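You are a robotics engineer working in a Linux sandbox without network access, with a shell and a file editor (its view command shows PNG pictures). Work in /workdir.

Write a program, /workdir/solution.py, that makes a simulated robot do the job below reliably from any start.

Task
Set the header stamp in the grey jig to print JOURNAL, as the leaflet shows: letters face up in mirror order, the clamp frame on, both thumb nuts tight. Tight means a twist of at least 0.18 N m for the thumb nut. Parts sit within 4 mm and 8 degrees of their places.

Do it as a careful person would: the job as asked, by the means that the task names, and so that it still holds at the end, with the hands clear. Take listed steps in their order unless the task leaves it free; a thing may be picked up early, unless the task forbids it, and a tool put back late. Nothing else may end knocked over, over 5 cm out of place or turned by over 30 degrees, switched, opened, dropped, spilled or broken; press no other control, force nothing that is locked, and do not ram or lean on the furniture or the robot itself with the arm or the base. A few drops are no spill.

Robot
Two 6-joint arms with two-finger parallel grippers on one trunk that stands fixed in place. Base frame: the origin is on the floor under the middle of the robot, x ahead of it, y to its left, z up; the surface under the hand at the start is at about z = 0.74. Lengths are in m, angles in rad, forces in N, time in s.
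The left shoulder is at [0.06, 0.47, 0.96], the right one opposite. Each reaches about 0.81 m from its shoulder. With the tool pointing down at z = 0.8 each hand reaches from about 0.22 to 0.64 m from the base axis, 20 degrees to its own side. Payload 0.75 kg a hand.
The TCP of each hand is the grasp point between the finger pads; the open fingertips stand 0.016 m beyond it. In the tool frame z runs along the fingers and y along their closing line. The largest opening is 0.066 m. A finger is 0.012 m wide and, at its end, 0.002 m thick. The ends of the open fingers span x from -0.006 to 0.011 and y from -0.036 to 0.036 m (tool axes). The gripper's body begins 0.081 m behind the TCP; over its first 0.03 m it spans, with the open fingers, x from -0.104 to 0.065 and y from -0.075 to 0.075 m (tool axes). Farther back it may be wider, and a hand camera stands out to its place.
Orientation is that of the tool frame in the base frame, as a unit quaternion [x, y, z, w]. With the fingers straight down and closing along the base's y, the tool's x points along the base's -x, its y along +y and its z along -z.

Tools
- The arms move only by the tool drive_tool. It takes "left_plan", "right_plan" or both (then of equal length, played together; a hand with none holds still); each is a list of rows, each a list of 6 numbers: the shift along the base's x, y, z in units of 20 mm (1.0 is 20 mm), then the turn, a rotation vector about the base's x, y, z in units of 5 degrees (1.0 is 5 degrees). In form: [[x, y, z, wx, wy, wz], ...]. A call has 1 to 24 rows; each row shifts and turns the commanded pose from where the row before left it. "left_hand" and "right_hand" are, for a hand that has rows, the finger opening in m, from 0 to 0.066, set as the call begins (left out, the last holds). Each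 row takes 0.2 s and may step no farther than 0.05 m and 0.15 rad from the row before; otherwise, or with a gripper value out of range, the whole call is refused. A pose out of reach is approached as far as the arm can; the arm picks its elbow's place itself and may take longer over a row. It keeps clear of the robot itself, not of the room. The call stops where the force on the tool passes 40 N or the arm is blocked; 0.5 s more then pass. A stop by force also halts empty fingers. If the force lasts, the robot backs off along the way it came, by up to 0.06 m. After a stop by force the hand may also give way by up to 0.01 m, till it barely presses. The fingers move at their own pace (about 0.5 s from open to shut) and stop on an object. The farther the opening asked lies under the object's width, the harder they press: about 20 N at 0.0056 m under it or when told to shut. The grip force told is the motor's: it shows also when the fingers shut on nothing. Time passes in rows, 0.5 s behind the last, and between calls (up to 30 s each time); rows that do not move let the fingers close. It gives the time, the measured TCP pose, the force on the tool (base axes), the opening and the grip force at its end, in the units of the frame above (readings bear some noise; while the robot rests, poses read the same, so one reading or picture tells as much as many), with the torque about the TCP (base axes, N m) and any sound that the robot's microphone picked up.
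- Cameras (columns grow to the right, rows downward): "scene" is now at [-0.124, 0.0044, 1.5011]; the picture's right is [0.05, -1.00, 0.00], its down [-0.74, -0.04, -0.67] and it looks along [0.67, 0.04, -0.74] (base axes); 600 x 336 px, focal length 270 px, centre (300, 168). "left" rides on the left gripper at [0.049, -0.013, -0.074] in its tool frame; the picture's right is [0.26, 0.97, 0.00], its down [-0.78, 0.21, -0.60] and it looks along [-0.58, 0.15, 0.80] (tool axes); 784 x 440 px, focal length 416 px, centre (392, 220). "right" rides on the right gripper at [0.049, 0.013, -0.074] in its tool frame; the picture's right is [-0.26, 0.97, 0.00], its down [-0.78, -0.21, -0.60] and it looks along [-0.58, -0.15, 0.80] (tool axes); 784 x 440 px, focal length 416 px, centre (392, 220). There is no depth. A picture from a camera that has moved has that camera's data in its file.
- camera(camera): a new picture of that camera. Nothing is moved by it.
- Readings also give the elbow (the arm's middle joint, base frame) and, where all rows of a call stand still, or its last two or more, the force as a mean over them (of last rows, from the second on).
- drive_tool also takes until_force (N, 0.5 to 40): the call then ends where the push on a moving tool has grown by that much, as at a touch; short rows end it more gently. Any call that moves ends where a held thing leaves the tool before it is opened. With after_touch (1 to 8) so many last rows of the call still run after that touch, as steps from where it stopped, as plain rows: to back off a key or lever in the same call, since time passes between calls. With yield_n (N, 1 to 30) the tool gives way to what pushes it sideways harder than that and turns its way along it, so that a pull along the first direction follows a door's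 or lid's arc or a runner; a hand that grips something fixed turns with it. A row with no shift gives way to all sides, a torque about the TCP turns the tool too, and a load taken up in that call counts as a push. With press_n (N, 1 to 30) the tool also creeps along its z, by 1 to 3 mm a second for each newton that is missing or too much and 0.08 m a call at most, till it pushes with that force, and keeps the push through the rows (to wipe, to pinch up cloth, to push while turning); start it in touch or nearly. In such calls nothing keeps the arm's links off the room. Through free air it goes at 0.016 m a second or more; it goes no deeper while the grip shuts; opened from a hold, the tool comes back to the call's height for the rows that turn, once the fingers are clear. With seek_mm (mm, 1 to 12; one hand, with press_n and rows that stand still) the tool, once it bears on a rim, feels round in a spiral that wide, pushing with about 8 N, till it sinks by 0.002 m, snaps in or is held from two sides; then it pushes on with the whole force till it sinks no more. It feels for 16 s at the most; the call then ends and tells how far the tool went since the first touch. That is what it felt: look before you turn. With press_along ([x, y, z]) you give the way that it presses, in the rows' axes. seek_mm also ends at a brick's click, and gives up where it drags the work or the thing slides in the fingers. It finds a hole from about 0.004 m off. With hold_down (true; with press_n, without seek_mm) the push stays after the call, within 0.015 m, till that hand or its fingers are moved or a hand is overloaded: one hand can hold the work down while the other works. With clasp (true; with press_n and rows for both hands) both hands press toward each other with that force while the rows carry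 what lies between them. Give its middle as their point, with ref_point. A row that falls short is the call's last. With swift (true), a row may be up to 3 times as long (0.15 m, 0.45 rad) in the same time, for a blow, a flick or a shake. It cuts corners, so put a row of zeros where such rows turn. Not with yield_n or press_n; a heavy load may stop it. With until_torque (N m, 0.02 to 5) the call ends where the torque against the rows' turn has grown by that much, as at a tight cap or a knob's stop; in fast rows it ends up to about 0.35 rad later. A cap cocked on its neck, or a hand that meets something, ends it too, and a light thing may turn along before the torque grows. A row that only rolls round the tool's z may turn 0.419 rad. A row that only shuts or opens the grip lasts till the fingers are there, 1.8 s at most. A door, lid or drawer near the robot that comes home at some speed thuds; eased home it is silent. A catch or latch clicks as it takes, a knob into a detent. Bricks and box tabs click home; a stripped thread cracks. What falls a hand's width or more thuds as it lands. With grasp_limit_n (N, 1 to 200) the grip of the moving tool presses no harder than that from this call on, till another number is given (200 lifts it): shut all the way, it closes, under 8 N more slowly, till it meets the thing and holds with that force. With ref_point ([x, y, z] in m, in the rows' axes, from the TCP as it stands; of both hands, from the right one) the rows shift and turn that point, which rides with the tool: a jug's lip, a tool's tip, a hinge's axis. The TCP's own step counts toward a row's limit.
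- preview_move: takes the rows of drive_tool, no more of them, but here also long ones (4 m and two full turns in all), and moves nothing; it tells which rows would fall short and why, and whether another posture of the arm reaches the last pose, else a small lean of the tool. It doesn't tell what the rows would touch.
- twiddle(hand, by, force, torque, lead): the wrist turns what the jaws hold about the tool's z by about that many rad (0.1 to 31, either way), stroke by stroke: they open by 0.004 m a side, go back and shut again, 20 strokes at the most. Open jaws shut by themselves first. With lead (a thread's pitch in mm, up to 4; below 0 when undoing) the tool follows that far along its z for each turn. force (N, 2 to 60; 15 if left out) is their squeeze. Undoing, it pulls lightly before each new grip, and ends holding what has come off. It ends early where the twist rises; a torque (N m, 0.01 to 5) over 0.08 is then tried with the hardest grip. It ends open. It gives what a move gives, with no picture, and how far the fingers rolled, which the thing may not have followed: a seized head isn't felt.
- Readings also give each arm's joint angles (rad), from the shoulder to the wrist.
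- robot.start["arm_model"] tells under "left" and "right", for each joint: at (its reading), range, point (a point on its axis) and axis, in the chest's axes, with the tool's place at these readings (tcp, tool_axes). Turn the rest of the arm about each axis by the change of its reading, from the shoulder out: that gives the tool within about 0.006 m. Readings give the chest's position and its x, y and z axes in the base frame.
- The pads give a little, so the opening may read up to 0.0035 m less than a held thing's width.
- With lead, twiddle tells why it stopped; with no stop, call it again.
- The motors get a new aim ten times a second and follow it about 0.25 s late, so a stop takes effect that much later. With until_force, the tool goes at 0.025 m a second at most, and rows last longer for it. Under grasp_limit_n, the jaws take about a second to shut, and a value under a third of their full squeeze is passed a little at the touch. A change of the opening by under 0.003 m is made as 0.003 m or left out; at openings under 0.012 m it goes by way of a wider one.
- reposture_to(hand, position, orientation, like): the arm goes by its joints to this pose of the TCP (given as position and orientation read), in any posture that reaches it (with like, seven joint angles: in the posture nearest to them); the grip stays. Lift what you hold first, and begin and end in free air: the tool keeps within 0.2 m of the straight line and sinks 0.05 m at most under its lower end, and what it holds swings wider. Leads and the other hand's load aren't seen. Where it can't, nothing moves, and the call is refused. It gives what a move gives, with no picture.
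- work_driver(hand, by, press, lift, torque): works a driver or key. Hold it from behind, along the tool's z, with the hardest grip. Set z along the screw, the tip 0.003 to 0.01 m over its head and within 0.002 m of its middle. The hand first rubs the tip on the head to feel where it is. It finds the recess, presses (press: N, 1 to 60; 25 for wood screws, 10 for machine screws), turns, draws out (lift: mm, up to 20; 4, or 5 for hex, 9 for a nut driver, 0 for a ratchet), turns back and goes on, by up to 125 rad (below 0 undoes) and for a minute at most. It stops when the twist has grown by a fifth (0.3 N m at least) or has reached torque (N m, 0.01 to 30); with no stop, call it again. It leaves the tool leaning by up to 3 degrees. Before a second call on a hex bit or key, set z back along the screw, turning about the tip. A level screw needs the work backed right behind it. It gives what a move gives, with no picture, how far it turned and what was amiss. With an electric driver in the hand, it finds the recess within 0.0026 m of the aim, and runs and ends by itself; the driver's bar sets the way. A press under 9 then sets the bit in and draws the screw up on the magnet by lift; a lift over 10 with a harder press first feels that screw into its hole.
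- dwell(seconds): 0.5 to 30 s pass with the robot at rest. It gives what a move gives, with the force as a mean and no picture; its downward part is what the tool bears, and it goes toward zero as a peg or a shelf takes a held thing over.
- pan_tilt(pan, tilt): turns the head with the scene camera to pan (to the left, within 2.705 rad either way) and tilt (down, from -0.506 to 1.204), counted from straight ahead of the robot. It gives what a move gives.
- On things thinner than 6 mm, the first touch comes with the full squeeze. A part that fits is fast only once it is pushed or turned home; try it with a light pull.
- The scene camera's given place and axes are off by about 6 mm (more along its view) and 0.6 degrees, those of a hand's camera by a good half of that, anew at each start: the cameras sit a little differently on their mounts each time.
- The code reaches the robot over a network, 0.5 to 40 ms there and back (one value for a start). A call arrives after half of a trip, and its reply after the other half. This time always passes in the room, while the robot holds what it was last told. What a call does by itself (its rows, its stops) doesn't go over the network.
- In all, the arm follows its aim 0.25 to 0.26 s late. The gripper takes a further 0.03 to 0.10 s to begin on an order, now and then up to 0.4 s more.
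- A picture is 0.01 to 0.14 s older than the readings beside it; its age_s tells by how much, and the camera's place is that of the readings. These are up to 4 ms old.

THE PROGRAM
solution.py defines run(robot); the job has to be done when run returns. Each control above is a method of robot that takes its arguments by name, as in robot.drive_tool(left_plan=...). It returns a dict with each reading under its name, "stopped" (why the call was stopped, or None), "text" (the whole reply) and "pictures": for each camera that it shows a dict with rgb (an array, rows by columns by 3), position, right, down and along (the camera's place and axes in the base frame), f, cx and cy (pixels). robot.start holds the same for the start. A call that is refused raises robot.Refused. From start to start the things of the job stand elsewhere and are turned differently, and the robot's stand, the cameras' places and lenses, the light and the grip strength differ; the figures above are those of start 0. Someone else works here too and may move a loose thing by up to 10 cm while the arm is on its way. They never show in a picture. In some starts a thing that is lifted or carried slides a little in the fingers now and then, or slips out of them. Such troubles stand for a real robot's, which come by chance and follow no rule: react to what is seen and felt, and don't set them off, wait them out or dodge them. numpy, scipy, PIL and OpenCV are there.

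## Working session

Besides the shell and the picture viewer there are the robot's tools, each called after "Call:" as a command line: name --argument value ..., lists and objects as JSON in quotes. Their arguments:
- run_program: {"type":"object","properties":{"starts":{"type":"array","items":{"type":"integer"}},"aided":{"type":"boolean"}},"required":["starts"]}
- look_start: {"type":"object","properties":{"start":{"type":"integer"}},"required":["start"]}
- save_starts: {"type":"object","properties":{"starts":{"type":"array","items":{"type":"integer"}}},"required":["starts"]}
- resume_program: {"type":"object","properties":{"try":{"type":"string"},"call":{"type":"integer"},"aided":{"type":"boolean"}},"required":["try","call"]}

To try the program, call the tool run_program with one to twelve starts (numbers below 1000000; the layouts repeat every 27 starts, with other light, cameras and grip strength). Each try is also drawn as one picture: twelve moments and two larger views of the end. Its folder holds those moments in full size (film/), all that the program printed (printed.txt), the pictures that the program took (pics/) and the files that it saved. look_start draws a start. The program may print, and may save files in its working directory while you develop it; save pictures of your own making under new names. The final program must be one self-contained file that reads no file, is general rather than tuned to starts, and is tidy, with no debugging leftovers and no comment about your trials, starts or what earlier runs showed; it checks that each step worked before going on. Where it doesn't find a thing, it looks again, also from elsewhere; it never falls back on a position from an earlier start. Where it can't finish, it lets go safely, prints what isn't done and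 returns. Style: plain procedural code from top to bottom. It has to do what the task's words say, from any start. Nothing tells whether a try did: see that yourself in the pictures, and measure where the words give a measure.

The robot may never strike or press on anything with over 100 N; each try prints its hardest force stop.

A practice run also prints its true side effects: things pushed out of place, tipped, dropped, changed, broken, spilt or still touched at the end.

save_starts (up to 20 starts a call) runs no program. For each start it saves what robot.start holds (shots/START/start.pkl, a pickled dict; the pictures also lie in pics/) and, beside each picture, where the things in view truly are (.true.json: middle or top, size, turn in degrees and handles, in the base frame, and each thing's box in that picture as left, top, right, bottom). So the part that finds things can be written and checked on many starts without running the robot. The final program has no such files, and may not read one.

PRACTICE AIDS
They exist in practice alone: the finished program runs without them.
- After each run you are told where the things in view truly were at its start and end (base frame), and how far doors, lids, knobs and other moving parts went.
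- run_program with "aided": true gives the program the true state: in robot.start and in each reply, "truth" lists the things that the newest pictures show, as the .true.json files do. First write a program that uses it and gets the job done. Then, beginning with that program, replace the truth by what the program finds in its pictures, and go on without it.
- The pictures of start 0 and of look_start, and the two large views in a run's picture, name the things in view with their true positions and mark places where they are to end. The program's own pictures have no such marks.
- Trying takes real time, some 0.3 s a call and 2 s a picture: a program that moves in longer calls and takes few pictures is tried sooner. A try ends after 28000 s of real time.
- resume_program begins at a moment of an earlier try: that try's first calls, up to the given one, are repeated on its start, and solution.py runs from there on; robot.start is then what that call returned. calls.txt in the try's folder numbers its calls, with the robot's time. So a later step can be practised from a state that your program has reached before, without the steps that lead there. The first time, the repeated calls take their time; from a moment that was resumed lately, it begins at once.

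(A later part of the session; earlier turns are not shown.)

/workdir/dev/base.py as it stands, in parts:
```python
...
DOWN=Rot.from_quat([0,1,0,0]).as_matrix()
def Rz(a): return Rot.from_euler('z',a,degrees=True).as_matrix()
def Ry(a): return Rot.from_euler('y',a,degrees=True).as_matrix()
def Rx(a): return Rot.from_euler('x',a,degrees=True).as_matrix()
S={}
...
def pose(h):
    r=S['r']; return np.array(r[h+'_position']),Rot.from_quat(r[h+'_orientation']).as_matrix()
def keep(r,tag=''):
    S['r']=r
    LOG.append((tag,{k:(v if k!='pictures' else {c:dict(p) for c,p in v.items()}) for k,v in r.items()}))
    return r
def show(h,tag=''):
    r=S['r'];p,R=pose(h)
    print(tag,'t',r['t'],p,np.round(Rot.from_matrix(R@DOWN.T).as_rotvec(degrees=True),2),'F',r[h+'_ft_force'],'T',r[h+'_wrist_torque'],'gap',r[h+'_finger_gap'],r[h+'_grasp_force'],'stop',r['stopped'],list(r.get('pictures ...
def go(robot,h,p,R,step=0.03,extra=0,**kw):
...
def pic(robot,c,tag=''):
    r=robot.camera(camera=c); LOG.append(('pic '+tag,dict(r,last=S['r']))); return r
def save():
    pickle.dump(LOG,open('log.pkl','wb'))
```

View /workdir/v/a.png

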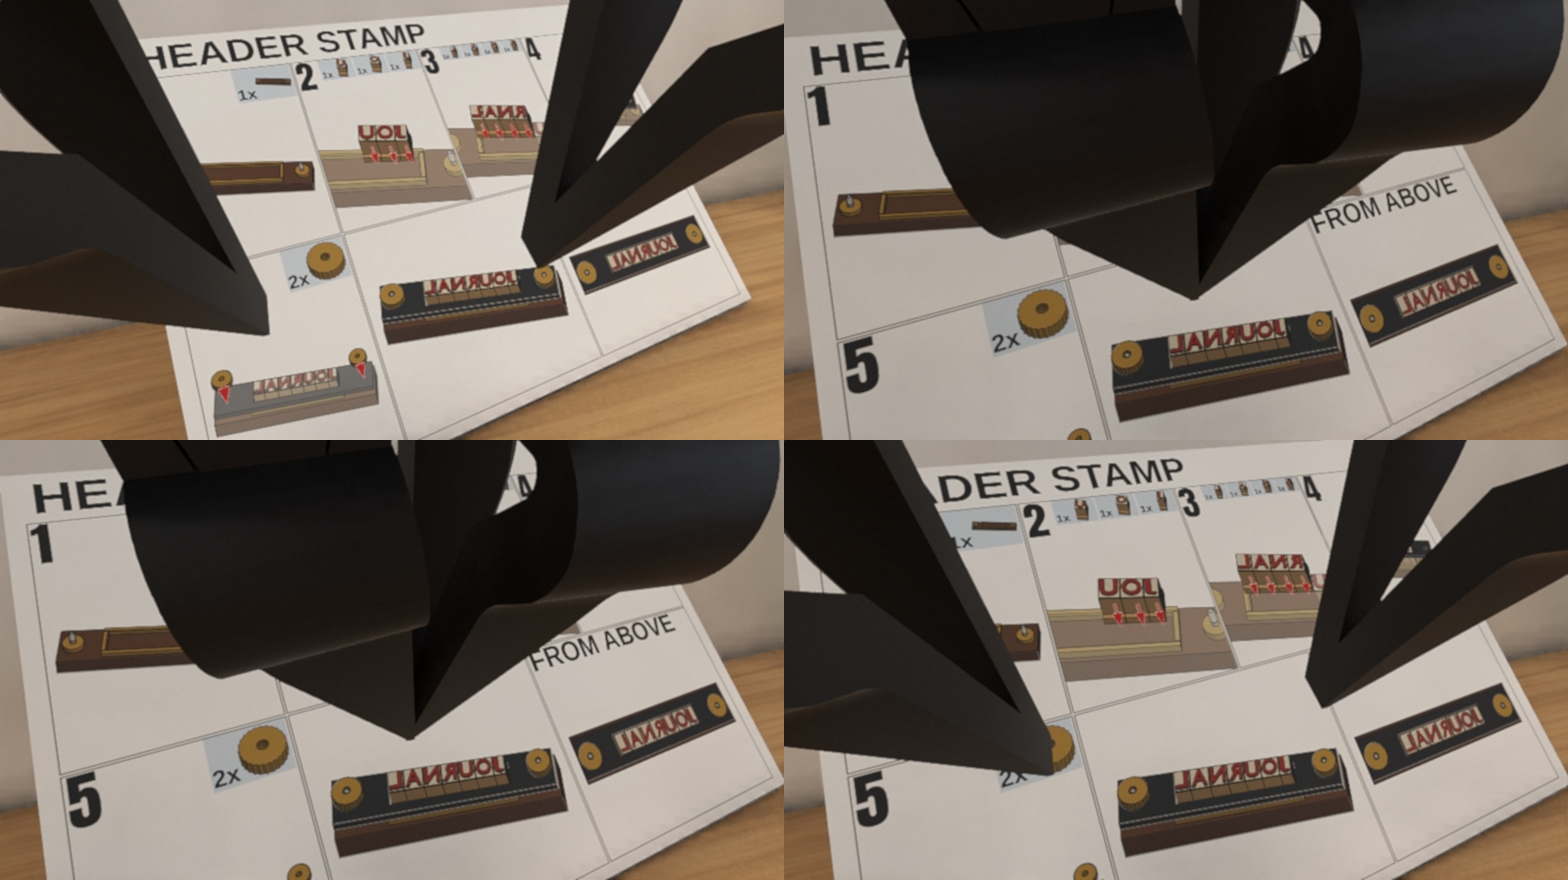

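View /workdir/v/b.png

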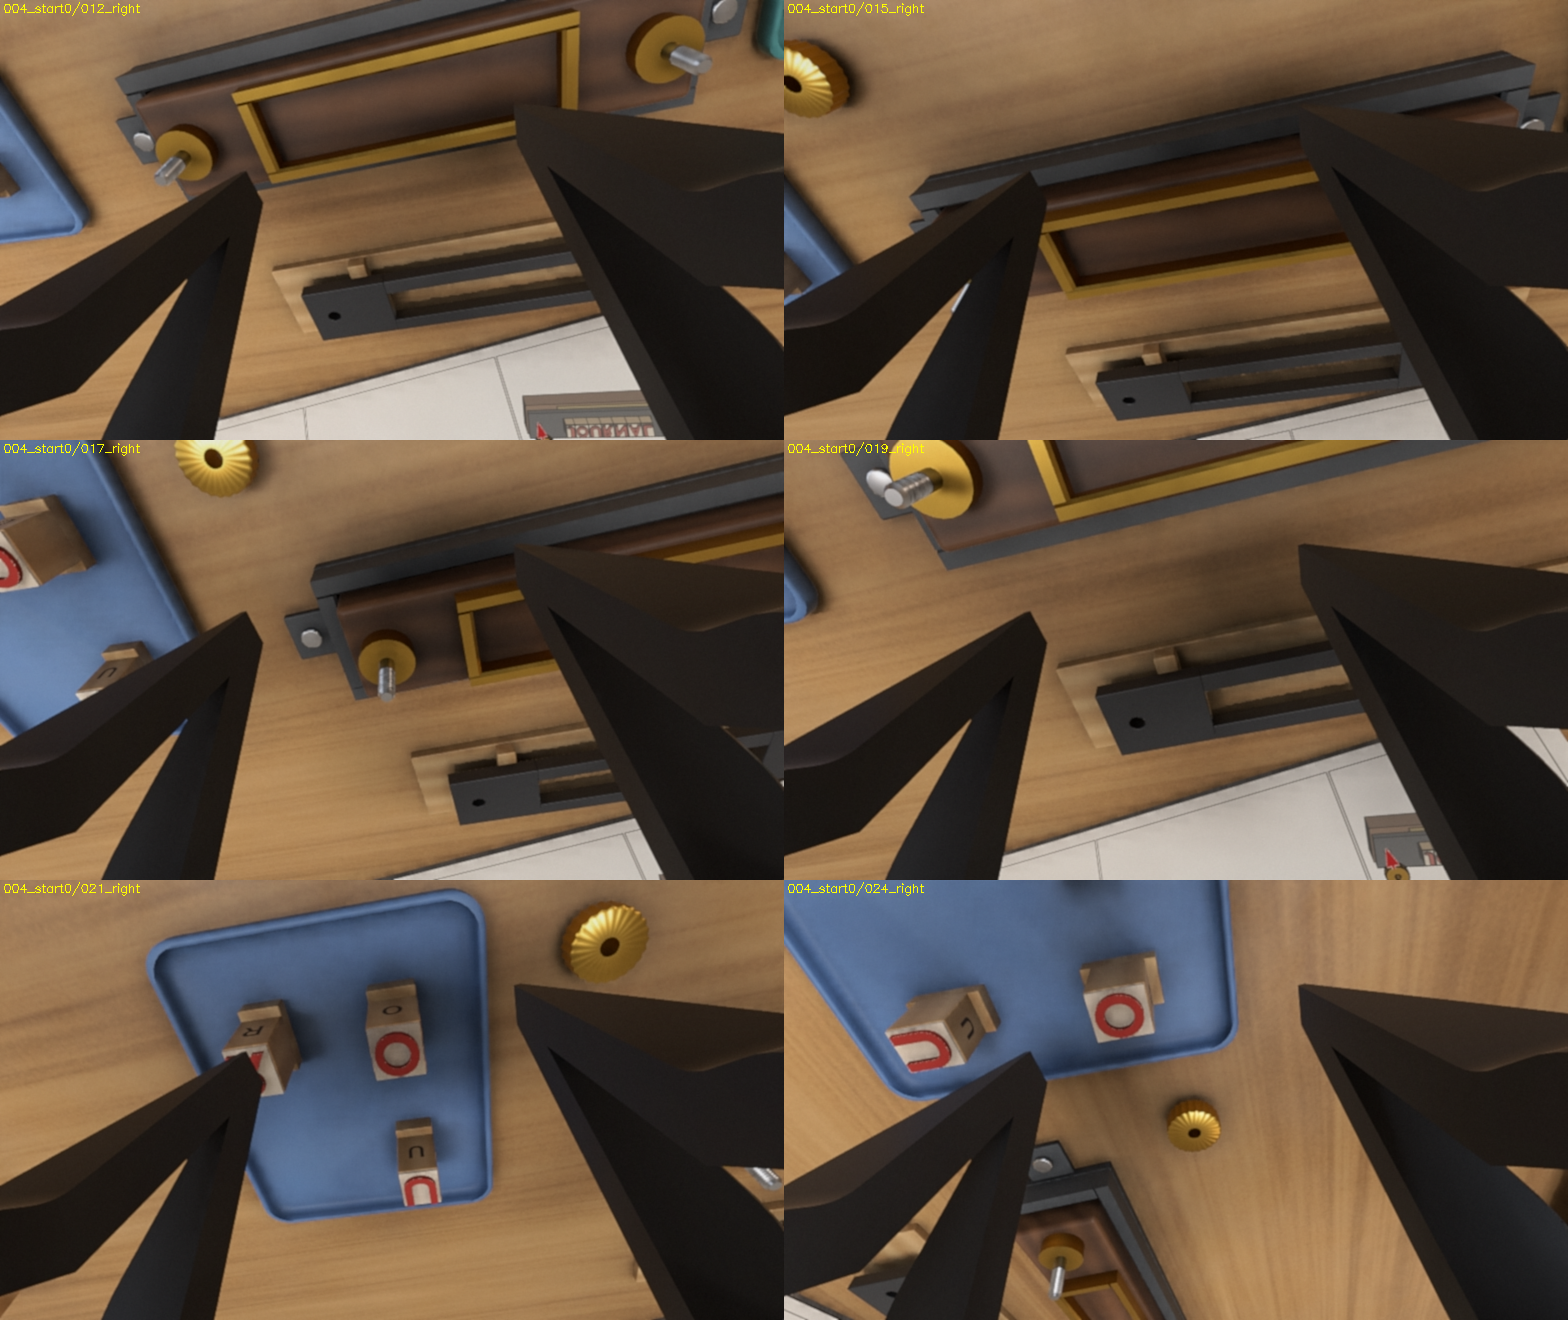

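View /workdir/v/c.png

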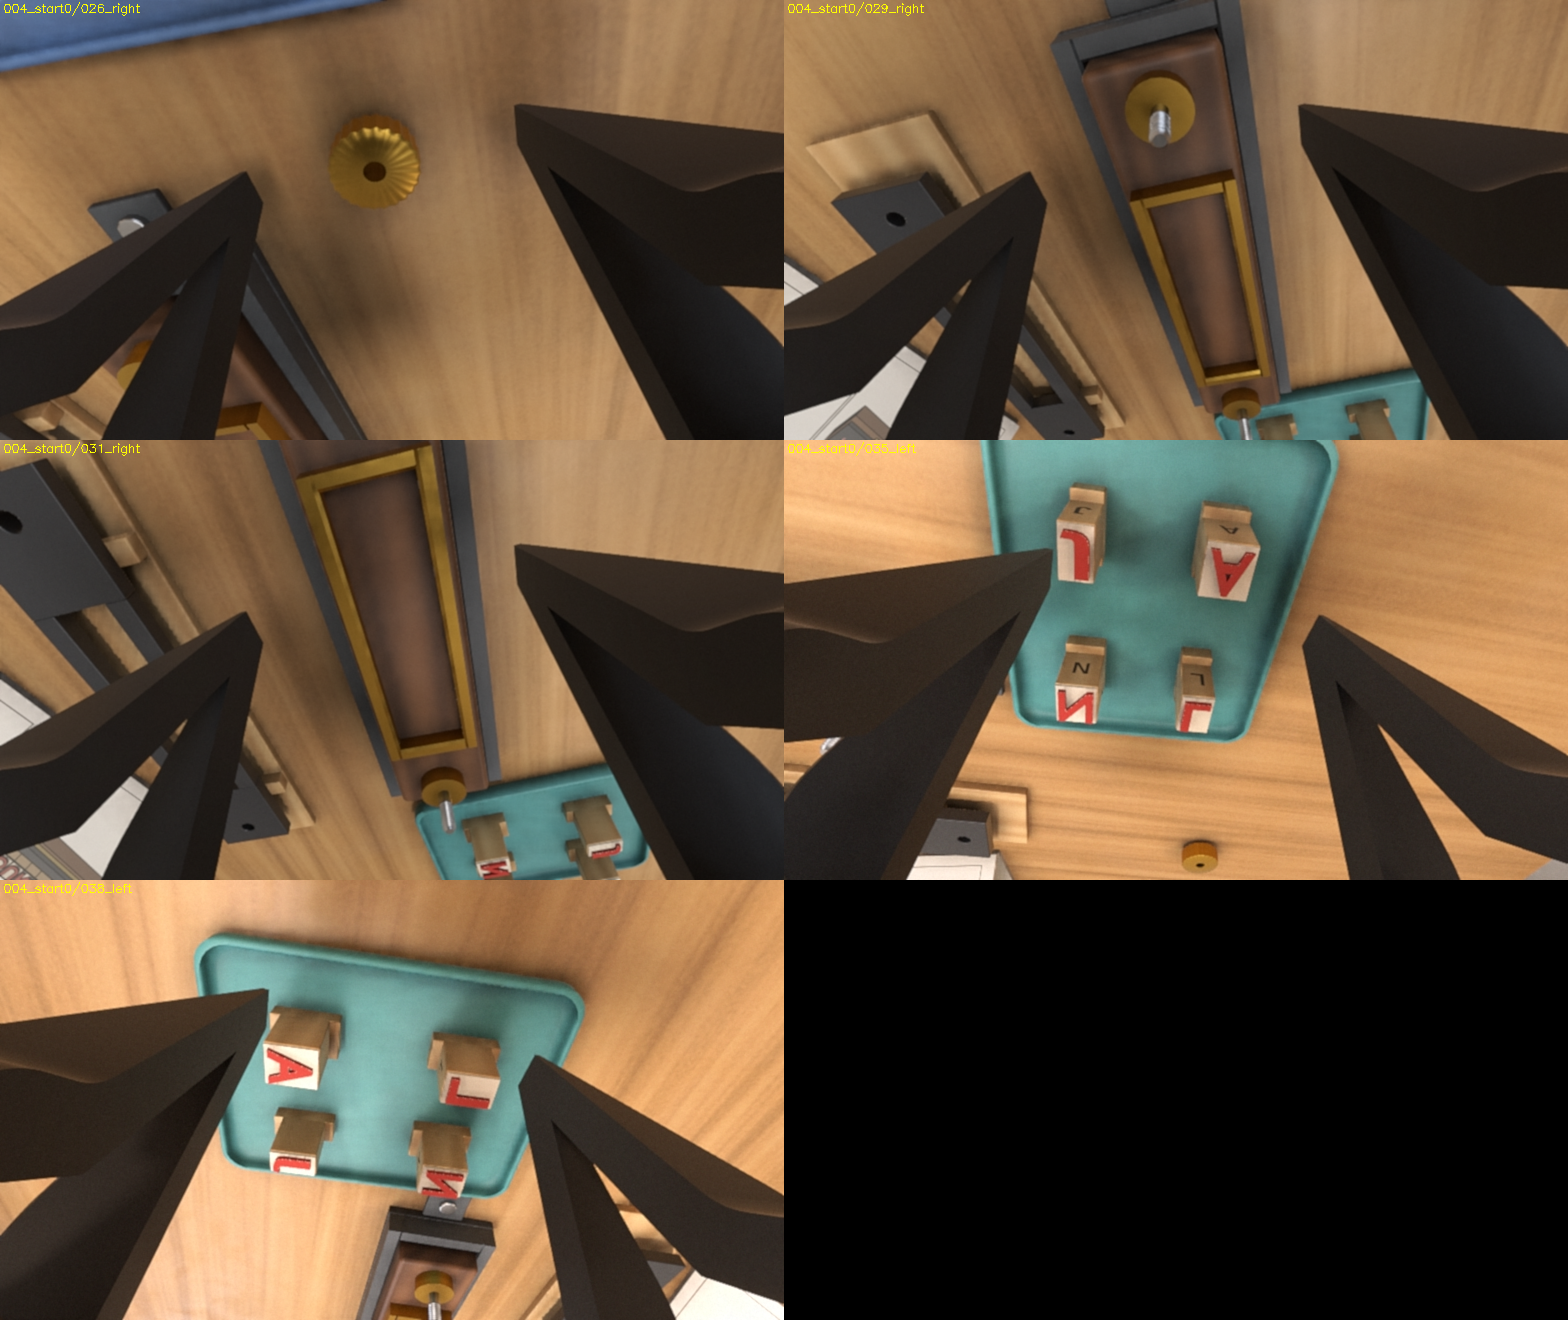

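```bash
cd /workdir; cat > dev/e2.py <<'E'
def step(robot,h,d,w=(0,0,0),n=1,extra=0,tag='',**kw):
    row=[x/20/n for x in d]+[x/5/n for x in w]
    keep(robot.drive_tool(**{h+'_plan':[row]*n+[[0]*6]*extra},**kw),('step',h,d,w,n,extra))
    r=S['r'];p,R=pose(h)
    print(tag,d,w,'t',r['t'],np.round(p*1000,1),np.round(Rot.from_matrix(R@DOWN.T).as_rotvec(degrees=True),2),r[h+'_joint angles'],'F',r[h+'_ft_force'],r[h+'_wrist_torque'])
def run(robot):
    keep(robot.start)
    h='right'
    go(robot,'left',[0.3,0.4,1.0],DOWN)
    go(robot,h,[0.465,-0.03,0.85],Rx(20)@Rz(90)@DOWN); show(h); pic(robot,h)
    for k in range(2): step(robot,h,(0,0,0))
    for ax in (2,0,1):
        for s in (-1,1):
            d=[0,0,0]; d[ax]=s*1.5
            for k in range(8):
                step(robot,h,d)
                if k in (3,7): pic(robot,h)
    for k in range(3):
        keep(robot.dwell(seconds=5)); show(h,'dwell')
    for ax in range(3):
        for s in (-1,1):
            w=[0,0,0]; w[ax]=s*1.0
            for k in range(4): step(robot,h,(0,0,0),w)
            pic(robot,h)
    for g in (0.05,0.035,0.02,0.01,0.0,0.066):
        step(robot,h,(0,0,0),extra=3,right_hand=g); show(h); pic(robot,h)
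    for p,R in [([0.465,-0.09,0.83],Rx(10)@Rz(90)@DOWN),([0.465,-0.02,0.82],Rx(25)@Rz(90)@DOWN),([0.42,0.0,0.86],Ry(-10)@Rx(15)@DOWN),([0.42,0.0,0.83],Ry(-30)@Rx(15)@DOWN),
                ([0.52,0.0,0.83],Ry(-30)@Rx(20)@DOWN),([0.53,-0.05,0.83],Rx(25)@Rz(70)@DOWN),([0.465,-0.07,0.85],Rx(0)@Rz(0)@DOWN),([0.465,-0.07,0.85],Rx(0)@Rz(-70)@DOWN),([0.465,-0.0,0.85],Rx(25)@Rz(-90)@DOWN),([0.55,-0.02,0.85],Ry(-15)@Rx(30)@Rz(-90)@DOWN),
                ([0.40,-0.22,0.81],Rz(-90)@DOWN),([0.38,-0.22,0.80],Ry(-25)@DOWN),([0.40,-0.26,0.80],Rx(30)@Rz(90)@DOWN)]:
        go(robot,h,p,R); show(h); pic(robot,h)
    go(robot,h,[0.3,-0.3,0.95],DOWN)
    h='left'
    for p,R in [([0.37,0.27,0.83],DOWN),([0.38,0.27,0.82],Rz(-52)@DOWN),([0.38,0.27,0.82],Rz(38)@DOWN),([0.38,0.27,0.82],Rz(128)@DOWN),([0.465,0.08,0.85],Rx(-10)@Rz(90)@DOWN),([0.465,0.08,0.85],Rx(-10)@Rz(-90)@DOWN)]:
        go(robot,h,p,R); show(h); pic(robot,h)
    for g in (0.05,0.035,0.02,0.01,0.0,0.066):
        step(robot,h,(0,0,0),extra=3,left_hand=g); show(h); pic(robot,h)
    save()
E
cat dev/base.py dev/e2.py > solution.py
```

```text
(no output)
```

Call:
run_program --starts '[25]'

```text
start 25: the program ran to its end; ended at 137 s after 161 calls; force stops 0; side effects: none; picture: runs/005_start25/film.png
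truly, at the start (base frame, m): letter block middle [0.374, 0.238, 0.76], turned -52.0 degrees; letter block middle [0.384, -0.224, 0.76], turned -97.0 degrees; letter block middle [0.449, -0.232, 0.76], turned -97.0 degrees; letter block middle [0.378, -0.273, 0.76], turned -97.0 degrees; letter block middle [0.426, 0.278, 0.76], turned -52.0 degrees; letter block middle [0.343, 0.277, 0.76], turned -52.0 degrees; letter block middle [0.395, 0.318, 0.76], turned -52.0 degrees; clamp frame middle [0.556, 0.015, 0.758], turned -89.0 degrees; thumb nut middle [0.716, 0.25, 0.746], turned -24.0 degrees; thumb nut middle [0.619, -0.267, 0.746], turned 136.0 degrees; header stamp block middle [0.465, 0.02, 0.772], turned -90.0 degrees; frame rest middle [0.556, 0.015, 0.747], turned -89.0 degrees; blue type tray middle [0.414, -0.252, 0.745], turned -97.0 degrees; teal type tray middle [0.384, 0.278, 0.745], turned -52.0 degrees; header stamp leaflet middle [0.731, -0.015, 0.873], turned -93.0 degrees
truly, at the end (base frame, m): letter block middle [0.374, 0.238, 0.76], turned -52.0 degrees; letter block middle [0.384, -0.224, 0.76], turned -97.0 degrees; letter block middle [0.449, -0.232, 0.76], turned -97.0 degrees; letter block middle [0.378, -0.273, 0.76], turned -97.0 degrees; letter block middle [0.426, 0.278, 0.76], turned -52.0 degrees; letter block middle [0.372, 0.267, 0.76], turned -48.0 degrees; letter block middle [0.395, 0.318, 0.76], turned -52.0 degrees; clamp frame middle [0.556, 0.015, 0.758], turned -89.0 degrees; thumb nut middle [0.619, -0.267, 0.746], turned 136.0 degrees; header stamp block middle [0.465, 0.02, 0.772], turned -90.0 degrees; frame rest middle [0.556, 0.015, 0.747], turned -89.0 degrees; teal type tray middle [0.384, 0.278, 0.745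], turned -52.0 degrees; blue type tray middle [0.414, -0.252, 0.745], turned -97.0 degrees; fountain pen cap middle [0.428, -0.47, 0.777], turned -90.0 degrees; header stamp leaflet middle [0.731, -0.015, 0.873], turned -93.0 degrees; nib section middle [0.485, -0.47, 0.784], turned 90.0 degrees
53] F [-7.2, -1.4, 3.0] T [-0.01, -0.11, -0.14] gap 0.066 0.0 stop None []
 t 114.7 [0.3658 0.2761 0.8289] [ 0.11  0.34 -0.11] F [-6.4, 4.1, 2.3] T [0.13, 0.21, 0.01] gap 0.066 0.0 stop None []
 t 116.6 [0.3814 0.2677 0.8198] [ -0.71   0.36 -51.44] F [-6.1, 4.1, 1.9] T [0.13, 0.12, -0.05] gap 0.066 0.2 stop None []
 t 119.6 [0.3817 0.2695 0.8201] [ 1.17 -0.35 37.7 ] F [-6.1, 3.5, 0.2] T [-0.1, -0.2, -0.03] gap 0.066 0.1 stop None []
 t 122.7 [0.3812 0.269  0.8202] [  1.28  -1.14 127.94] F [-2.5, 2.5, 1.2] T [0.07, 0.17, 0.03] gap 0.066 0.0 stop None []
 t 124.6 [0.4654 0.0816 0.8455] [-7.52  8.29 90.15] F [-8.6, 8.9, 0.5] T [-0.01, -0.19, -0.03] gap 0.066 0.1 stop None []
 t 126.7 [0.4659 0.0811 0.846 ] [ -4.42  11.63 136.51] F [-9.3, 7.3, 0.0] T [-0.1, -0.22, -0.02] gap 0.066 0.1 stop None []
 (0, 0, 0) (0, 0, 0) t 128.2 [466.2  80.9 846.9] [ -4.13  11.64 136.62] [0.719, 0.78, 0.0, 1.086, 0.141, 1.171, 3.06] F [-11.1, 9.6, -0.9] [-0.13, -0.23, -0.02]
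 t 128.2 [0.4662 0.0809 0.8469] [ -4.13  11.64 136.62] F [-11.1, 9.6, -0.9] T [-0.13, -0.23, -0.02] gap 0.0499 0.2 stop None []
 (0, 0, 0) (0, 0, 0) t 129.8 [466.7  81.1 846.8] [ -4.27  11.49 136.52] [0.719, 0.78, 0.0, 1.086, 0.138, 1.169, 3.06] F [-3.5, 2.8, 1.1] [0.09, 0.21, -0.05]
 t 129.8 [0.4667 0.0811 0.8468] [ -4.27  11.49 136.52] F [-3.5, 2.8, 1.1] T [0.09, 0.21, -0.05] gap 0.035 0.1 stop None []
 (0, 0, 0) (0, 0, 0) t 131.3 [466.5  81.1 846.8] [ -4.12  11.49 136.52] [0.719, 0.782, 0.0, 1.086, 0.14, 1.171, 3.06] F [-7.3, 7.1, -0.8] [-0.09, -0.24, 0.04]
 t 131.3 [0.4665 0.0811 0.8468] [ -4.12  11.49 136.52] F [-7.3, 7.1, -0.8] T [-0.09, -0.24, 0.04] gap 0.02 0.0 stop None []
 (0, 0, 0) (0, 0, 0) t 132.8 [466.5  81.  846.9] [ -4.12  11.49 136.52] [0.719, 0.782, 0.0, 1.084, 0.14, 1.171, 3.06] F [-6.9, 6.6, -0.5] [-0.01, -0.2, 0.02]
 t 132.8 [0.4665 0.081  0.8469] [ -4.12  11.49 136.52] F [-6.9, 6.6, -0.5] T [-0.01, -0.2, 0.02] gap 0.0099 0.0 stop None []
 (0, 0, 0) (0, 0, 0) t 134.4 [466.5  80.8 846.9] [ -4.12  11.49 136.52] [0.719, 0.782, 0.0, 1.084, 0.14, 1.171, 3.06] F [-8.2, 6.6, 0.4] [-0.05, -0.19, 0.04]
 t 134.4 [0.4665 0.0808 0.8469] [ -4.12  11.49 136.52] F [-8.2, 6.6, 0.4] T [-0.05, -0.19, 0.04] gap 0.0 26.3 stop None []
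 (0, 0, 0) (0, 0, 0) t 136.5 [466.7  81.  846.9] [ -4.27  11.49 136.52] [0.719, 0.782, 0.0, 1.084, 0.138, 1.171, 3.06] F [3.6, -4.3, 0.0] [0.04, 0.17, 0.02]
 t 136.5 [0.4667 0.081  0.8469] [ -4.27  11.49 136.52] F [3.6, -4.3, 0.0] T [0.04, 0.17, 0.02] gap 0.066 0.1 stop None []
```

```bash
cd /workdir; cut -c1-175 runs/005_start25/printed.txt | sed 's/  */ /g' | head -82
```

```text
 t 4.3 [ 0.463 -0.0319 0.8516] [ 16.85 -13.92 88.87] F [-9.3, -7.7, 1.6] T [-0.17, 0.07, 0.09] gap 0.066 0.1 stop None []
 (0, 0, 0) (0, 0, 0) t 5.0 [463. -31.1 851.7] [ 16.99 -14.06 88.93] [0.737, 0.838, 0.0, 0.993, 0.307, 1.117, -0.942] F [-6.2, -4.9, 1.1] [-0.2, 0.13, 0.02]
 (0, 0, 0) (0, 0, 0) t 5.8 [463. -31.1 851.7] [ 16.99 -14.06 88.93] [0.737, 0.838, 0.0, 0.993, 0.307, 1.117, -0.942] F [-5.7, -5.2, 2.3] [-0.18, 0.11, 0.07]
 [0, 0, -1.5] (0, 0, 0) t 6.5 [463.6 -30.7 851.4] [ 17.01 -14.32 89. ] [0.737, 0.838, 0.0, 0.993, 0.307, 1.114, -0.944] F [-1.8, -2.3, 3.3] [-0.18, 0.07, 0.03]
 [0, 0, -1.5] (0, 0, 0) t 7.2 [464. -30.4 851.3] [ 16.88 -14.45 89. ] [0.737, 0.838, 0.0, 0.993, 0.307, 1.11, -0.944] F [-0.3, 0.2, 3.4] [-0.21, 0.08, 0.08]
 [0, 0, -1.5] (0, 0, 0) t 7.9 [463.8 -30.8 849.1] [ 17. -14.57 88.98] [0.737, 0.838, 0.0, 1.0, 0.309, 1.103, -0.948] F [2.6, 2.7, 2.0] [-0.2, 0.06, 0.05]
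 [0, 0, -1.5] (0, 0, 0) t 8.6 [463.6 -31. 848.1] [ 17. -14.57 89.07] [0.737, 0.84, 0.0, 1.004, 0.309, 1.098, -0.949] F [3.0, 3.0, 3.0] [-0.19, 0.09, 0.04]
 [0, 0, -1.5] (0, 0, 0) t 9.4 [463.5 -31.1 846.3] [ 17. -14.44 89.07] [0.737, 0.841, 0.0, 1.005, 0.311, 1.098, -0.951] F [-7.0, -6.5, 1.6] [0.02, -0.19, -0.02]
 [0, 0, -1.5] (0, 0, 0) t 10.1 [463.1 -31.1 845.4] [ 17. -14.31 89.08] [0.737, 0.843, 0.0, 1.005, 0.311, 1.1, -0.951] F [-5.2, -4.6, 2.2] [-0.11, 0.07, 0.05]
 [0, 0, -1.5] (0, 0, 0) t 10.8 [463.2 -31.2 844. ] [ 17. -14.31 89.08] [0.737, 0.845, 0.0, 1.005, 0.311, 1.096, -0.951] F [-2.6, -1.7, 3.7] [-0.16, 0.11, 0.08]
 [0, 0, -1.5] (0, 0, 0) t 11.5 [463.2 -31.4 842.8] [ 16.87 -14.19 89.1 ] [0.737, 0.848, 0.0, 1.005, 0.311, 1.094, -0.953] F [-3.4, -3.2, 2.1] [-0.16, 0.09, 0.08]
 [0, 0, 1.5] (0, 0, 0) t 12.3 [463.4 -31.2 842.5] [ 17. -14.31 89.08] [0.737, 0.848, 0.0, 1.005, 0.311, 1.093, -0.953] F [0.6, 1.5, 2.3] [-0.13, 0.06, 0.01]
 [0, 0, 1.5] (0, 0, 0) t 13.0 [462.9 -31.5 842.3] [ 17. -14.06 89.1 ] [0.737, 0.848, 0.0, 1.005, 0.311, 1.096, -0.953] F [-7.2, -6.9, 1.3] [0.13, -0.2, 0.02]
 [0, 0, 1.5] (0, 0, 0) t 13.7 [462.6 -31.7 842.2] [ 17. -13.93 89.1 ] [0.737, 0.848, 0.0, 1.005, 0.311, 1.1, -0.951] F [-7.1, -6.4, 0.1] [0.1, -0.16, -0.06]
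 [0, 0, 1.5] (0, 0, 0) t 14.4 [462.5 -31.7 842.6] [ 17. -13.93 89.1 ] [0.737, 0.848, 0.0, 1.004, 0.311, 1.101, -0.951] F [-6.7, -6.4, -0.2] [0.09, -0.11, -0.11]
 [0, 0, 1.5] (0, 0, 0) t 15.2 [462. -31.9 842.7] [ 17.01 -13.68 89.12] [0.737, 0.848, 0.0, 1.004, 0.311, 1.105, -0.951] F [-6.0, -4.3, -1.8] [0.16, -0.16, -0.01]
 [0, 0, 1.5] (0, 0, 0) t 15.9 [461.9 -32. 842.7] [ 16.99 -13.54 89.04] [0.737, 0.848, 0.0, 1.002, 0.311, 1.105, -0.949] F [-4.0, -4.8, -1.7] [0.13, -0.13, -0.03]
 [0, 0, 1.5] (0, 0, 0) t 16.6 [461.3 -32.6 842.5] [ 17.12 -13.29 89.05] [0.737, 0.848, 0.0, 1.002, 0.311, 1.11, -0.949] F [-4.6, -4.4, -2.2] [0.15, -0.14, -0.04]
 [0, 0, 1.5] (0, 0, 0) t 17.3 [461.2 -32.4 843.1] [ 17.12 -13.29 89.05] [0.737, 0.848, 0.0, 1.0, 0.311, 1.112, -0.949] F [-2.6, -2.2, -1.8] [0.17, -0.05, -0.04]
 [-1.5, 0, 0] (0, 0, 0) t 18.1 [461.2 -32.4 843.3] [ 17.24 -13.28 88.88] [0.737, 0.848, 0.0, 1.0, 0.311, 1.112, -0.946] F [-1.0, -1.9, -2.0] [0.18, -0.09, -0.11]
 [-1.5, 0, 0] (0, 0, 0) t 18.8 [460.4 -32.7 842.1] [ 17.12 -13.03 88.9 ] [0.737, 0.848, 0.0, 1.004, 0.311, 1.112, -0.944] F [11.9, 9.8, -1.3] [-0.07, 0.2, 0.07]
 [-1.5, 0, 0] (0, 0, 0) t 19.5 [459.2 -33.8 838.8] [ 17.11 -12.9 88.74] [0.738, 0.848, 0.0, 1.014, 0.311, 1.105, -0.944] F [12.4, 11.3, -2.3] [-0.1, 0.15, 0.03]
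 [-1.5, 0, 0] (0, 0, 0) t 20.2 [457.2 -34.3 836.3] [ 17.11 -12.52 88.76] [0.74, 0.848, 0.0, 1.025, 0.311, 1.101, -0.944] F [14.4, 12.2, -3.3] [-0.12, 0.12, 0.1]
 [-1.5, 0, 0] (0, 0, 0) t 21.0 [456.2 -34.5 836.7] [ 17.11 -12.52 88.76] [0.74, 0.843, 0.0, 1.03, 0.311, 1.098, -0.944] F [14.8, 13.0, -4.0] [-0.11, 0.19, 0.04]
 [-1.5, 0, 0] (0, 0, 0) t 21.7 [454.3 -33.9 836.2] [ 17.11 -12.38 88.85] [0.744, 0.84, 0.0, 1.038, 0.309, 1.093, -0.944] F [14.1, 12.1, -3.7] [-0.12, 0.17, 0.06]
 [-1.5, 0, 0] (0, 0, 0) t 22.4 [453.5 -34.5 836.8] [ 17.11 -12.38 88.85] [0.744, 0.834, 0.0, 1.047, 0.309, 1.091, -0.944] F [14.6, 12.2, -4.1] [-0.12, 0.13, 0.08]
 [-1.5, 0, 0] (0, 0, 0) t 23.1 [451. -34.3 836.7] [ 16.98 -12.51 88.85] [0.747, 0.829, 0.0, 1.058, 0.309, 1.084, -0.942] F [14.4, 12.6, -4.0] [-0.14, 0.1, 0.09]
 [1.5, 0, 0] (0, 0, 0) t 23.9 [450.8 -34.3 836.6] [ 16.98 -12.51 88.85] [0.747, 0.827, 0.0, 1.059, 0.309, 1.084, -0.942] F [5.4, 6.0, -4.9] [0.04, -0.1, -0.03]
 [1.5, 0, 0] (0, 0, 0) t 24.6 [450.6 -34.1 837.8] [ 17.11 -12.39 89.01] [0.747, 0.827, 0.0, 1.058, 0.309, 1.087, -0.942] F [-0.4, -1.9, -3.5] [0.08, -0.19, -0.06]
 [1.5, 0, 0] (0, 0, 0) t 25.3 [452.1 -33.3 840.8] [ 17.12 -12.91 89.07] [0.747, 0.827, 0.0, 1.049, 0.311, 1.091, -0.944] F [-3.7, -3.0, -2.5] [0.1, -0.14, -0.05]
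 [1.5, 0, 0] (0, 0, 0) t 26.0 [453.8 -32.9 842.9] [ 17.12 -13.03 89.06] [0.745, 0.827, 0.0, 1.042, 0.311, 1.094, -0.944] F [-6.6, -4.8, -3.0] [0.09, -0.16, -0.05]
 [1.5, 0, 0] (0, 0, 0) t 26.8 [455.8 -31.5 847.3] [ 17.13 -13.43 89.12] [0.745, 0.826, 0.0, 1.028, 0.311, 1.101, -0.944] F [-8.2, -6.0, -0.8] [0.14, -0.11, -0.05]
 [1.5, 0, 0] (0, 0, 0) t 27.5 [457.8 -30.9 850.2] [ 17.13 -13.81 89.1 ] [0.742, 0.826, 0.0, 1.019, 0.311, 1.105, -0.944] F [-11.7, -8.8, -0.6] [0.15, -0.11, -0.11]
 [1.5, 0, 0] (0, 0, 0) t 28.2 [459.1 -31.3 852. ] [ 17.13 -13.93 89.09] [0.74, 0.826, 0.0, 1.014, 0.311, 1.108, -0.944] F [-12.0, -9.0, 0.5] [0.13, -0.11, -0.09]
 [1.5, 0, 0] (0, 0, 0) t 28.9 [460.9 -31.4 851.5] [ 17.12 -13.93 88.93] [0.738, 0.833, 0.0, 1.004, 0.311, 1.114, -0.944] F [-9.6, -8.6, 1.2] [0.14, -0.11, -0.06]
 [0, -1.5, 0] (0, 0, 0) t 29.6 [461.4 -31.9 851.5] [ 17.13 -13.93 89.09] [0.737, 0.833, 0.0, 1.004, 0.311, 1.115, -0.946] F [-5.1, -4.8, 1.4] [0.11, -0.09, -0.08]
 [0, -1.5, 0] (0, 0, 0) t 30.4 [461.8 -32.5 851.3] [ 17.13 -13.93 89.09] [0.735, 0.833, 0.0, 1.004, 0.311, 1.115, -0.949] F [4.3, 3.1, 1.5] [-0.09, 0.1, 0.05]
 [0, -1.5, 0] (0, 0, 0) t 31.2 [462.4 -33.8 850.5] [ 17.12 -13.8 89.18] [0.733, 0.833, 0.0, 1.005, 0.311, 1.115, -0.951] F [5.1, 6.3, 0.8] [-0.09, 0.07, 0.02]
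 [0, -1.5, 0] (0, 0, 0) t 31.9 [461.8 -34.8 848.4] [ 17. -13.67 89.2 ] [0.733, 0.833, 0.0, 1.012, 0.311, 1.112, -0.955] F [6.0, 5.8, 0.5] [-0.13, 0.17, 0.06]
 [0, -1.5, 0] (0, 0, 0) t 32.6 [461.3 -37.3 844.5] [ 17.13 -13.29 89.21] [0.73, 0.833, 0.0, 1.025, 0.311, 1.107, -0.958] F [8.7, 7.8, -0.6] [-0.18, 0.09, 0.07]
 [0, -1.5, 0] (0, 0, 0) t 33.4 [460.1 -39.3 841.2] [ 17. -12.91 89.08] [0.73, 0.833, 0.0, 1.035, 0.312, 1.101, -0.962] F [10.6, 10.6, -2.2] [-0.18, 0.1, 0.11]
 [0, -1.5, 0] (0, 0, 0) t 34.1 [461.3 -41.1 840.5] [ 17. -12.78 89.08] [0.726, 0.833, 0.0, 1.038, 0.312, 1.101, -0.965] F [11.3, 10.8, -1.6] [-0.14, 0.07, 0.04]
 [0, -1.5, 0] (0, 0, 0) t 34.8 [460.5 -43.2 837.6] [ 17.11 -12.51 89.01] [0.723, 0.833, 0.0, 1.047, 0.314, 1.098, -0.969] F [13.1, 11.6, -4.3] [-0.2, 0.11, 0.09]
 [0, 1.5, 0] (0, 0, 0) t 35.5 [460.5 -43.2 837.8] [ 17.11 -12.51 89.01] [0.723, 0.833, 0.0, 1.049, 0.314, 1.098, -0.969] F [7.6, 5.5, -3.2] [-0.08, -0.02, 0.02]
 [0, 1.5, 0] (0, 0, 0) t 36.2 [460.5 -43.2 838. ] [ 17.12 -12.65 88.92] [0.723, 0.831, 0.0, 1.049, 0.314, 1.098, -0.967] F [-2.1, -0.5, -3.2] [0.08, -0.18, -0.06]
 [0, 1.5, 0] (0, 0, 0) t 37.0 [461.4 -42.5 839.6] [ 17.11 -12.64 88.76] [0.723, 0.831, 0.0, 1.044, 0.314, 1.1, -0.963] F [-2.2, -2.5, -4.5] [0.12, -0.18, -0.06]
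 [0, 1.5, 0] (0, 0, 0) t 37.7 [462.6 -40.3 843.3] [ 17.25 -13.16 88.8 ] [0.724, 0.831, 0.0, 1.033, 0.314, 1.103, -0.96] F [-5.6, -4.3, -2.6] [0.16, -0.12, -0.07]
 [0, 1.5, 0] (0, 0, 0) t 38.4 [463.4 -38.8 846.1] [ 17.11 -13.41 88.88] [0.726, 0.831, 0.0, 1.025, 0.314, 1.107, -0.958] F [-6.8, -6.9, -1.7] [0.17, -0.14, -0.05]
 [0, 1.5, 0] (0, 0, 0) t 39.1 [463.4 -36.9 848.2] [ 17.12 -13.8 88.94] [0.728, 0.831, 0.0, 1.018, 0.312, 1.108, -0.956] F [-8.8, -7.8, -0.6] [0.18, -0.13, -0.09]
 [0, 1.5, 0] (0, 0, 0) t 39.9 [463.8 -34.9 851.5] [ 17.12 -13.93 88.93] [0.73, 0.831, 0.0, 1.007, 0.311, 1.114, -0.951] F [-12.0, -9.5, 0.7] [0.19, -0.12, -0.05]
 [0, 1.5, 0] (0, 0, 0) t 40.6 [463.9 -33.3 852.1] [ 17.13 -14.19 88.83] [0.731, 0.833, 0.0, 1.0, 0.311, 1.115, -0.948] F [-10.9, -10.2, 0.7] [0.17, -0.12, -0.05]
dwell t 46.1 [ 0.4641 -0.0326 0.852 ] [ 17.12 -14.18 88.92] F [-7.1, -8.1, 0.7] T [0.16, -0.1, -0.06] gap 0.066 0.0 stop None []
dwell t 51.6 [ 0.4641 -0.0322 0.8518] [ 17.12 -14.18 88.92] F [-6.0, -5.4, 0.7] T [0.05, -0.04, -0.03] gap 0.066 0.0 stop None []
dwell t 57.1 [ 0.4641 -0.0319 0.8516] [ 17.13 -14.06 89.09] F [-3.9, -3.7, 1.4] T [0.1, 0.0, -0.05] gap 0.066 0.0 stop None []
 (0, 0, 0) [-1.0, 0, 0] t 57.8 [464.8 -32.9 852.3] [ 16.47 -13.79 88.98] [0.735, 0.84, 0.0, 0.986, 0.297, 1.126, -0.937] F [-9.7, -8.4, 1.6] [0.13, -0.04, -0.02]
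 (0, 0, 0) [-1.0, 0, 0] t 58.5 [464.1 -32.7 852. ] [ 15.71 -12.52 89.43] [0.74, 0.853, 0.0, 0.956, 0.278, 1.159, -0.925] F [-10.7, -10.1, -0.2] [0.19, -0.11, -0.04]
 (0, 0, 0) [-1.0, 0, 0] t 59.3 [463.9 -33.1 851.9] [ 14.81 -12.13 89.26] [0.745, 0.855, 0.0, 0.949, 0.262, 1.166, -0.909] F [-11.2, -10.8, 0.0] [0.18, -0.09, -0.06]
 (0, 0, 0) [-1.0, 0, 0] t 60.0 [464.4 -32.7 851.9] [ 14.02 -11.09 89.11] [0.749, 0.871, 0.0, 0.915, 0.243, 1.197, -0.89] F [-11.6, -10.7, -0.6] [0.17, -0.06, -0.06]
 (0, 0, 0) [1.0, 0, 0] t 60.8 [463.2 -31.2 849.5] [ 14.67 -11.36 89.06] [0.749, 0.873, 0.0, 0.923, 0.255, 1.185, -0.895] F [4.6, 4.1, 1.1] [-0.18, 0.03, 0.07]
 (0, 0, 0) [1.0, 0, 0] t 61.5 [460.9 -30.3 842.3] [ 15.45 -11.62 89.24] [0.749, 0.873, 0.0, 0.948, 0.271, 1.157, -0.911] F [10.5, 9.8, -0.5] [-0.19, 0.05, 0.09]
 (0, 0, 0) [1.0, 0, 0] t 62.2 [461.2 -30.8 838.7] [ 16.23 -12.14 89.33] [0.744, 0.873, 0.0, 0.963, 0.286, 1.14, -0.929] F [13.2, 11.7, -2.7] [-0.17, 0.11, 0.05]
 (0, 0, 0) [1.0, 0, 0] t 63.0 [460.5 -32. 836.5] [ 17.13 -12.4 89.34] [0.738, 0.866, 0.0, 0.988, 0.309, 1.121, -0.949] F [12.9, 12.5, -3.6] [-0.18, 0.09, 0.06]
 (0, 0, 0) [0, -1.0, 0] t 63.7 [462.2 -32.3 836.2] [ 16.61 -13.29 89.17] [0.738, 0.859, 0.0, 1.002, 0.305, 1.098, -0.949] F [14.7, 12.8, -3.5] [-0.02, 0.18, 0.11]
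 (0, 0, 0) [0, -1.0, 0] t 64.4 [463.5 -33.6 836.2] [ 16.1 -14.06 89.07] [0.738, 0.848, 0.0, 1.023, 0.297, 1.075, -0.951] F [15.1, 12.4, -2.3] [-0.05, 0.19, 0.04]
 (0, 0, 0) [0, -1.0, 0] t 65.1 [463.2 -34.3 836.3] [ 14.96 -14.71 89.52] [0.744, 0.838, 0.0, 1.042, 0.281, 1.056, -0.949] F [13.2, 11.8, -3.8] [-0.09, 0.22, -0.01]
 (0, 0, 0) [0, -1.0, 0] t 65.9 [463.1 -34.6 836.2] [ 14.32 -15.47 89.51] [0.745, 0.827, 0.0, 1.063, 0.274, 1.031, -0.949] F [12.5, 10.3, -3.6] [-0.03, 0.2, -0.01]
 (0, 0, 0) [0, 1.0, 0] t 66.7 [461.7 -34.4 838. ] [ 14.46 -15.1 89.85] [0.747, 0.826, 0.0, 1.058, 0.272, 1.044, -0.949] F [-1.4, -1.7, -3.9] [0.06, -0.21, -0.02]
 (0, 0, 0) [0, 1.0, 0] t 67.4 [461. -32.3 843.9] [ 15.49 -14.97 89.71] [0.745, 0.826, 0.0, 1.042, 0.288, 1.063, -0.953] F [-6.0, -4.3, -1.8] [0.04, -0.21, -0.02]
 (0, 0, 0) [0, 1.0, 0] t 68.1 [461.5 -30.8 851.6] [ 16. -14.85 89.85] [0.744, 0.824, 0.0, 1.016, 0.291, 1.094, -0.949] F [-11.6, -9.8, -0.9] [0.04, -0.23, 0.01]
 (0, 0, 0) [0, 1.0, 0] t 68.8 [461.3 -30.9 852.1] [ 16.63 -14.2 89.52] [0.742, 0.831, 0.0, 1.002, 0.3, 1.112, -0.946] F [-11.3, -10.4, -0.2] [0.09, -0.22, -0.01]
 (0, 0, 0) [0, 0, -1.0] t 69.6 [461.7 -30.6 851.8] [ 16.86 -13.92 88.79] [0.74, 0.836, 0.0, 0.995, 0.304, 1.117, -0.934] F [-9.1, -7.6, 0.6] [-0.08, -0.06, 0.04]
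 (0, 0, 0) [0, 0, -1.0] t 70.3 [463. -29.9 851.1] [ 16.95 -14.28 87.7 ] [0.74, 0.836, 0.0, 0.998, 0.304, 1.105, -0.918] F [5.4, 3.7, 1.1] [-0.15, 0.1, 0.09]
 (0, 0, 0) [0, 0, -1.0] t 71.0 [463.8 -31.2 848. ] [ 16.51 -14.1 86.35] [0.74, 0.836, 0.0, 1.007, 0.297, 1.094, -0.894] F [6.0, 6.8, 0.4] [-0.06, 0.19, 0.02]
 (0, 0, 0) [0, 0, -1.0] t 71.7 [464. -31.1 847.9] [ 16.47 -14.06 85.38] [0.74, 0.836, 0.0, 1.007, 0.297, 1.093, -0.878] F [7.5, 7.0, 0.7] [-0.12, 0.17, 0.09]
 (0, 0, 0) [0, 0, 1.0] t 72.5 [463.3 -31.9 845.1] [ 16.5 -13.96 86.04] [0.74, 0.836, 0.0, 1.016, 0.297, 1.084, -0.89] F [7.0, 6.3, -0.3] [-0.19, 0.11, 0.07]
 (0, 0, 0) [0, 0, 1.0] t 73.2 [461.4 -32. 846.4] [ 16.66 -13.61 87.11] [0.74, 0.836, 0.0, 1.012, 0.302, 1.098, -0.909] F [-7.4, -5.2, -0.4] [0.03, -0.07, -0.03]
 (0, 0, 0) [0, 0, 1.0] t 73.9 [461.6 -31.9 847.7] [ 16.72 -13.91 88.31] [0.74, 0.836, 0.0, 1.009, 0.302, 1.103, -0.93] F [-8.1, -7.0, -0.7] [0.08, -0.21, -0.03]
 (0, 0, 0) [0, 0, 1.0] t 74.6 [461.4 -30.2 851.6] [ 17. -13.93 89.35] [0.74, 0.838, 0.0, 0.991, 0.305, 1.121, -0.946] F [-12.0, -9.8, 0.3] [0.04, -0.22, -0.09]
 (0, 0, 0) (0, 0, 0) t 76.1 [462.3 -30.3 851.7] [ 17.15 -14.08 89.57] [0.738, 0.84, 0.0, 0.991, 0.311, 1.121, -0.953] F [-5.2, -4.3, 1.3] [-0.07, -0.01, -0.01]
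 t 76.1 [ 0.4623 -0.0303 0.8517] [ 17.15 -14.08 89.57] F [-5.2, -4.3, 1.3] T [-0.07, -0.01, -0.01] gap 0.0499 0.1 stop None []
 (0, 0, 0) (0, 0, 0) t 77.8 [462.7 -30.7 851.3] [ 17.01 -13.94 89.27] [0.737, 0.84, 0.0, 0.991, 0.307, 1.121, -0.948] F [-1.6, -2.2, 1.9] [-0.04, 0.2, 0.06]
 t 77.8 [ 0.4627 -0.0307 0.8513] [ 17.01 -13.94 89.27] F [-1.6, -2.2, 1.9] T [-0.04, 0.2, 0.06] gap 0.035 0.2 stop None []
```

```bash
cd /workdir; cat > dev/kin0.py <<'E'
import numpy as np,pickle
from scipy.spatial.transform import Rotation as Rot
J=[0,1,3,4,5,6]
class Arm:
    def __init__(s,st,h):
        m=st['arm_model'][h]; c=np.array(st['chest position'])
        s.at=np.array(m['at'])[J]; s.pt=np.array(m['point'])[J]+c; s.ax=np.array(m['axis'])[J]; s.ax/=np.linalg.norm(s.ax,axis=1)[:,None]
        s.p=np.array(m['tcp'])+c; s.R=Rot.from_matrix(np.array(m['tool_axes']).T).as_matrix()
    def fk(s,q):
        R=np.eye(3);t=np.zeros(3);A=[];P=[]
        for j in range(6):
            A.append(R@s.ax[j]);P.append(R@s.pt[j]+t)
            Q=Rot.from_rotvec(s.ax[j]*(q[j]-s.at[j])).as_matrix()
            t=R@(s.pt[j]-Q@s.pt[j])+t;R=R@Q
        p=R@s.p+t;A=np.array(A);P=np.array(P)
        return p,R@s.R,np.vstack([np.cross(A,p-P).T,A.T])
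    def ik(s,p,R,q):
        q=np.array(q,float)
        for i in range(30):
            a,B,Jm=s.fk(q);e=np.r_[p-a,Rot.from_matrix(R@B.T).as_rotvec()]
            if np.abs(e).max()<1e-7:break
            q+=np.linalg.solve(Jm.T@Jm+1e-7*np.eye(6),Jm.T@e)
        return q
E
cat > /tmp/a.py <<'E'
import sys;sys.path.insert(0,'dev')
from kin0 import *
from base import *
import matplotlib;matplotlib.use('Agg');import matplotlib.pyplot as plt
L=pickle.load(open('runs/005_start25/log.pkl','rb'))
st=L[0][1];A=Arm(st,'right');h='right'
pc=np.array([0.465,-0.03,0.85]);Rc=Rx(20)@Rz(90)@DOWN
Q=[];C=[];T=[];E=[];tau=[]
for tag,r in L[2:]:
    if isinstance(tag,tuple):
        pc=pc+np.array(tag[2])/1000;Rc=Rot.from_rotvec(tag[3],degrees=True).as_matrix()@Rc
    elif tag.startswith('pic'):continue
    elif tag=='go' and Q: break
    q=np.array(r[h+'_joint angles'])[J]
    p,R,Jm=A.fk(q);E.append(p-r[h+'_position'])
    Q.append(q);C.append(A.ik(pc,Rc,q));T.append(r['t']);tau.append(Jm.T@np.r_[r[h+'_ft_force'],r[h+'_wrist_torque']])
Q,C,E,tau=map(np.array,(Q,C,E,tau))
print(E.mean(0),E.std(0))
f,ax=plt.subplots(6,2,figsize=(16,12))
for j in range(6):
    ax[j,0].plot(T,Q[:,j],'.-');ax[j,0].plot(T,C[:,j],'.-');ax[j,1].plot(Q[:,j]-C[:,j],tau[:,j],'.-');ax[j,1].grid()
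plt.tight_layout();plt.savefig('v/a.png',dpi=90)
E
python3 /tmp/a.py
```

```text
Traceback (most recent call last):
  File "/tmp/a.py", line 4, in <module>
    import matplotlib;matplotlib.use('Agg');import matplotlib.pyplot as plt
    ^^^^^^^^^^^^^^^^^
ModuleNotFoundError: No module named 'matplotlib'
```

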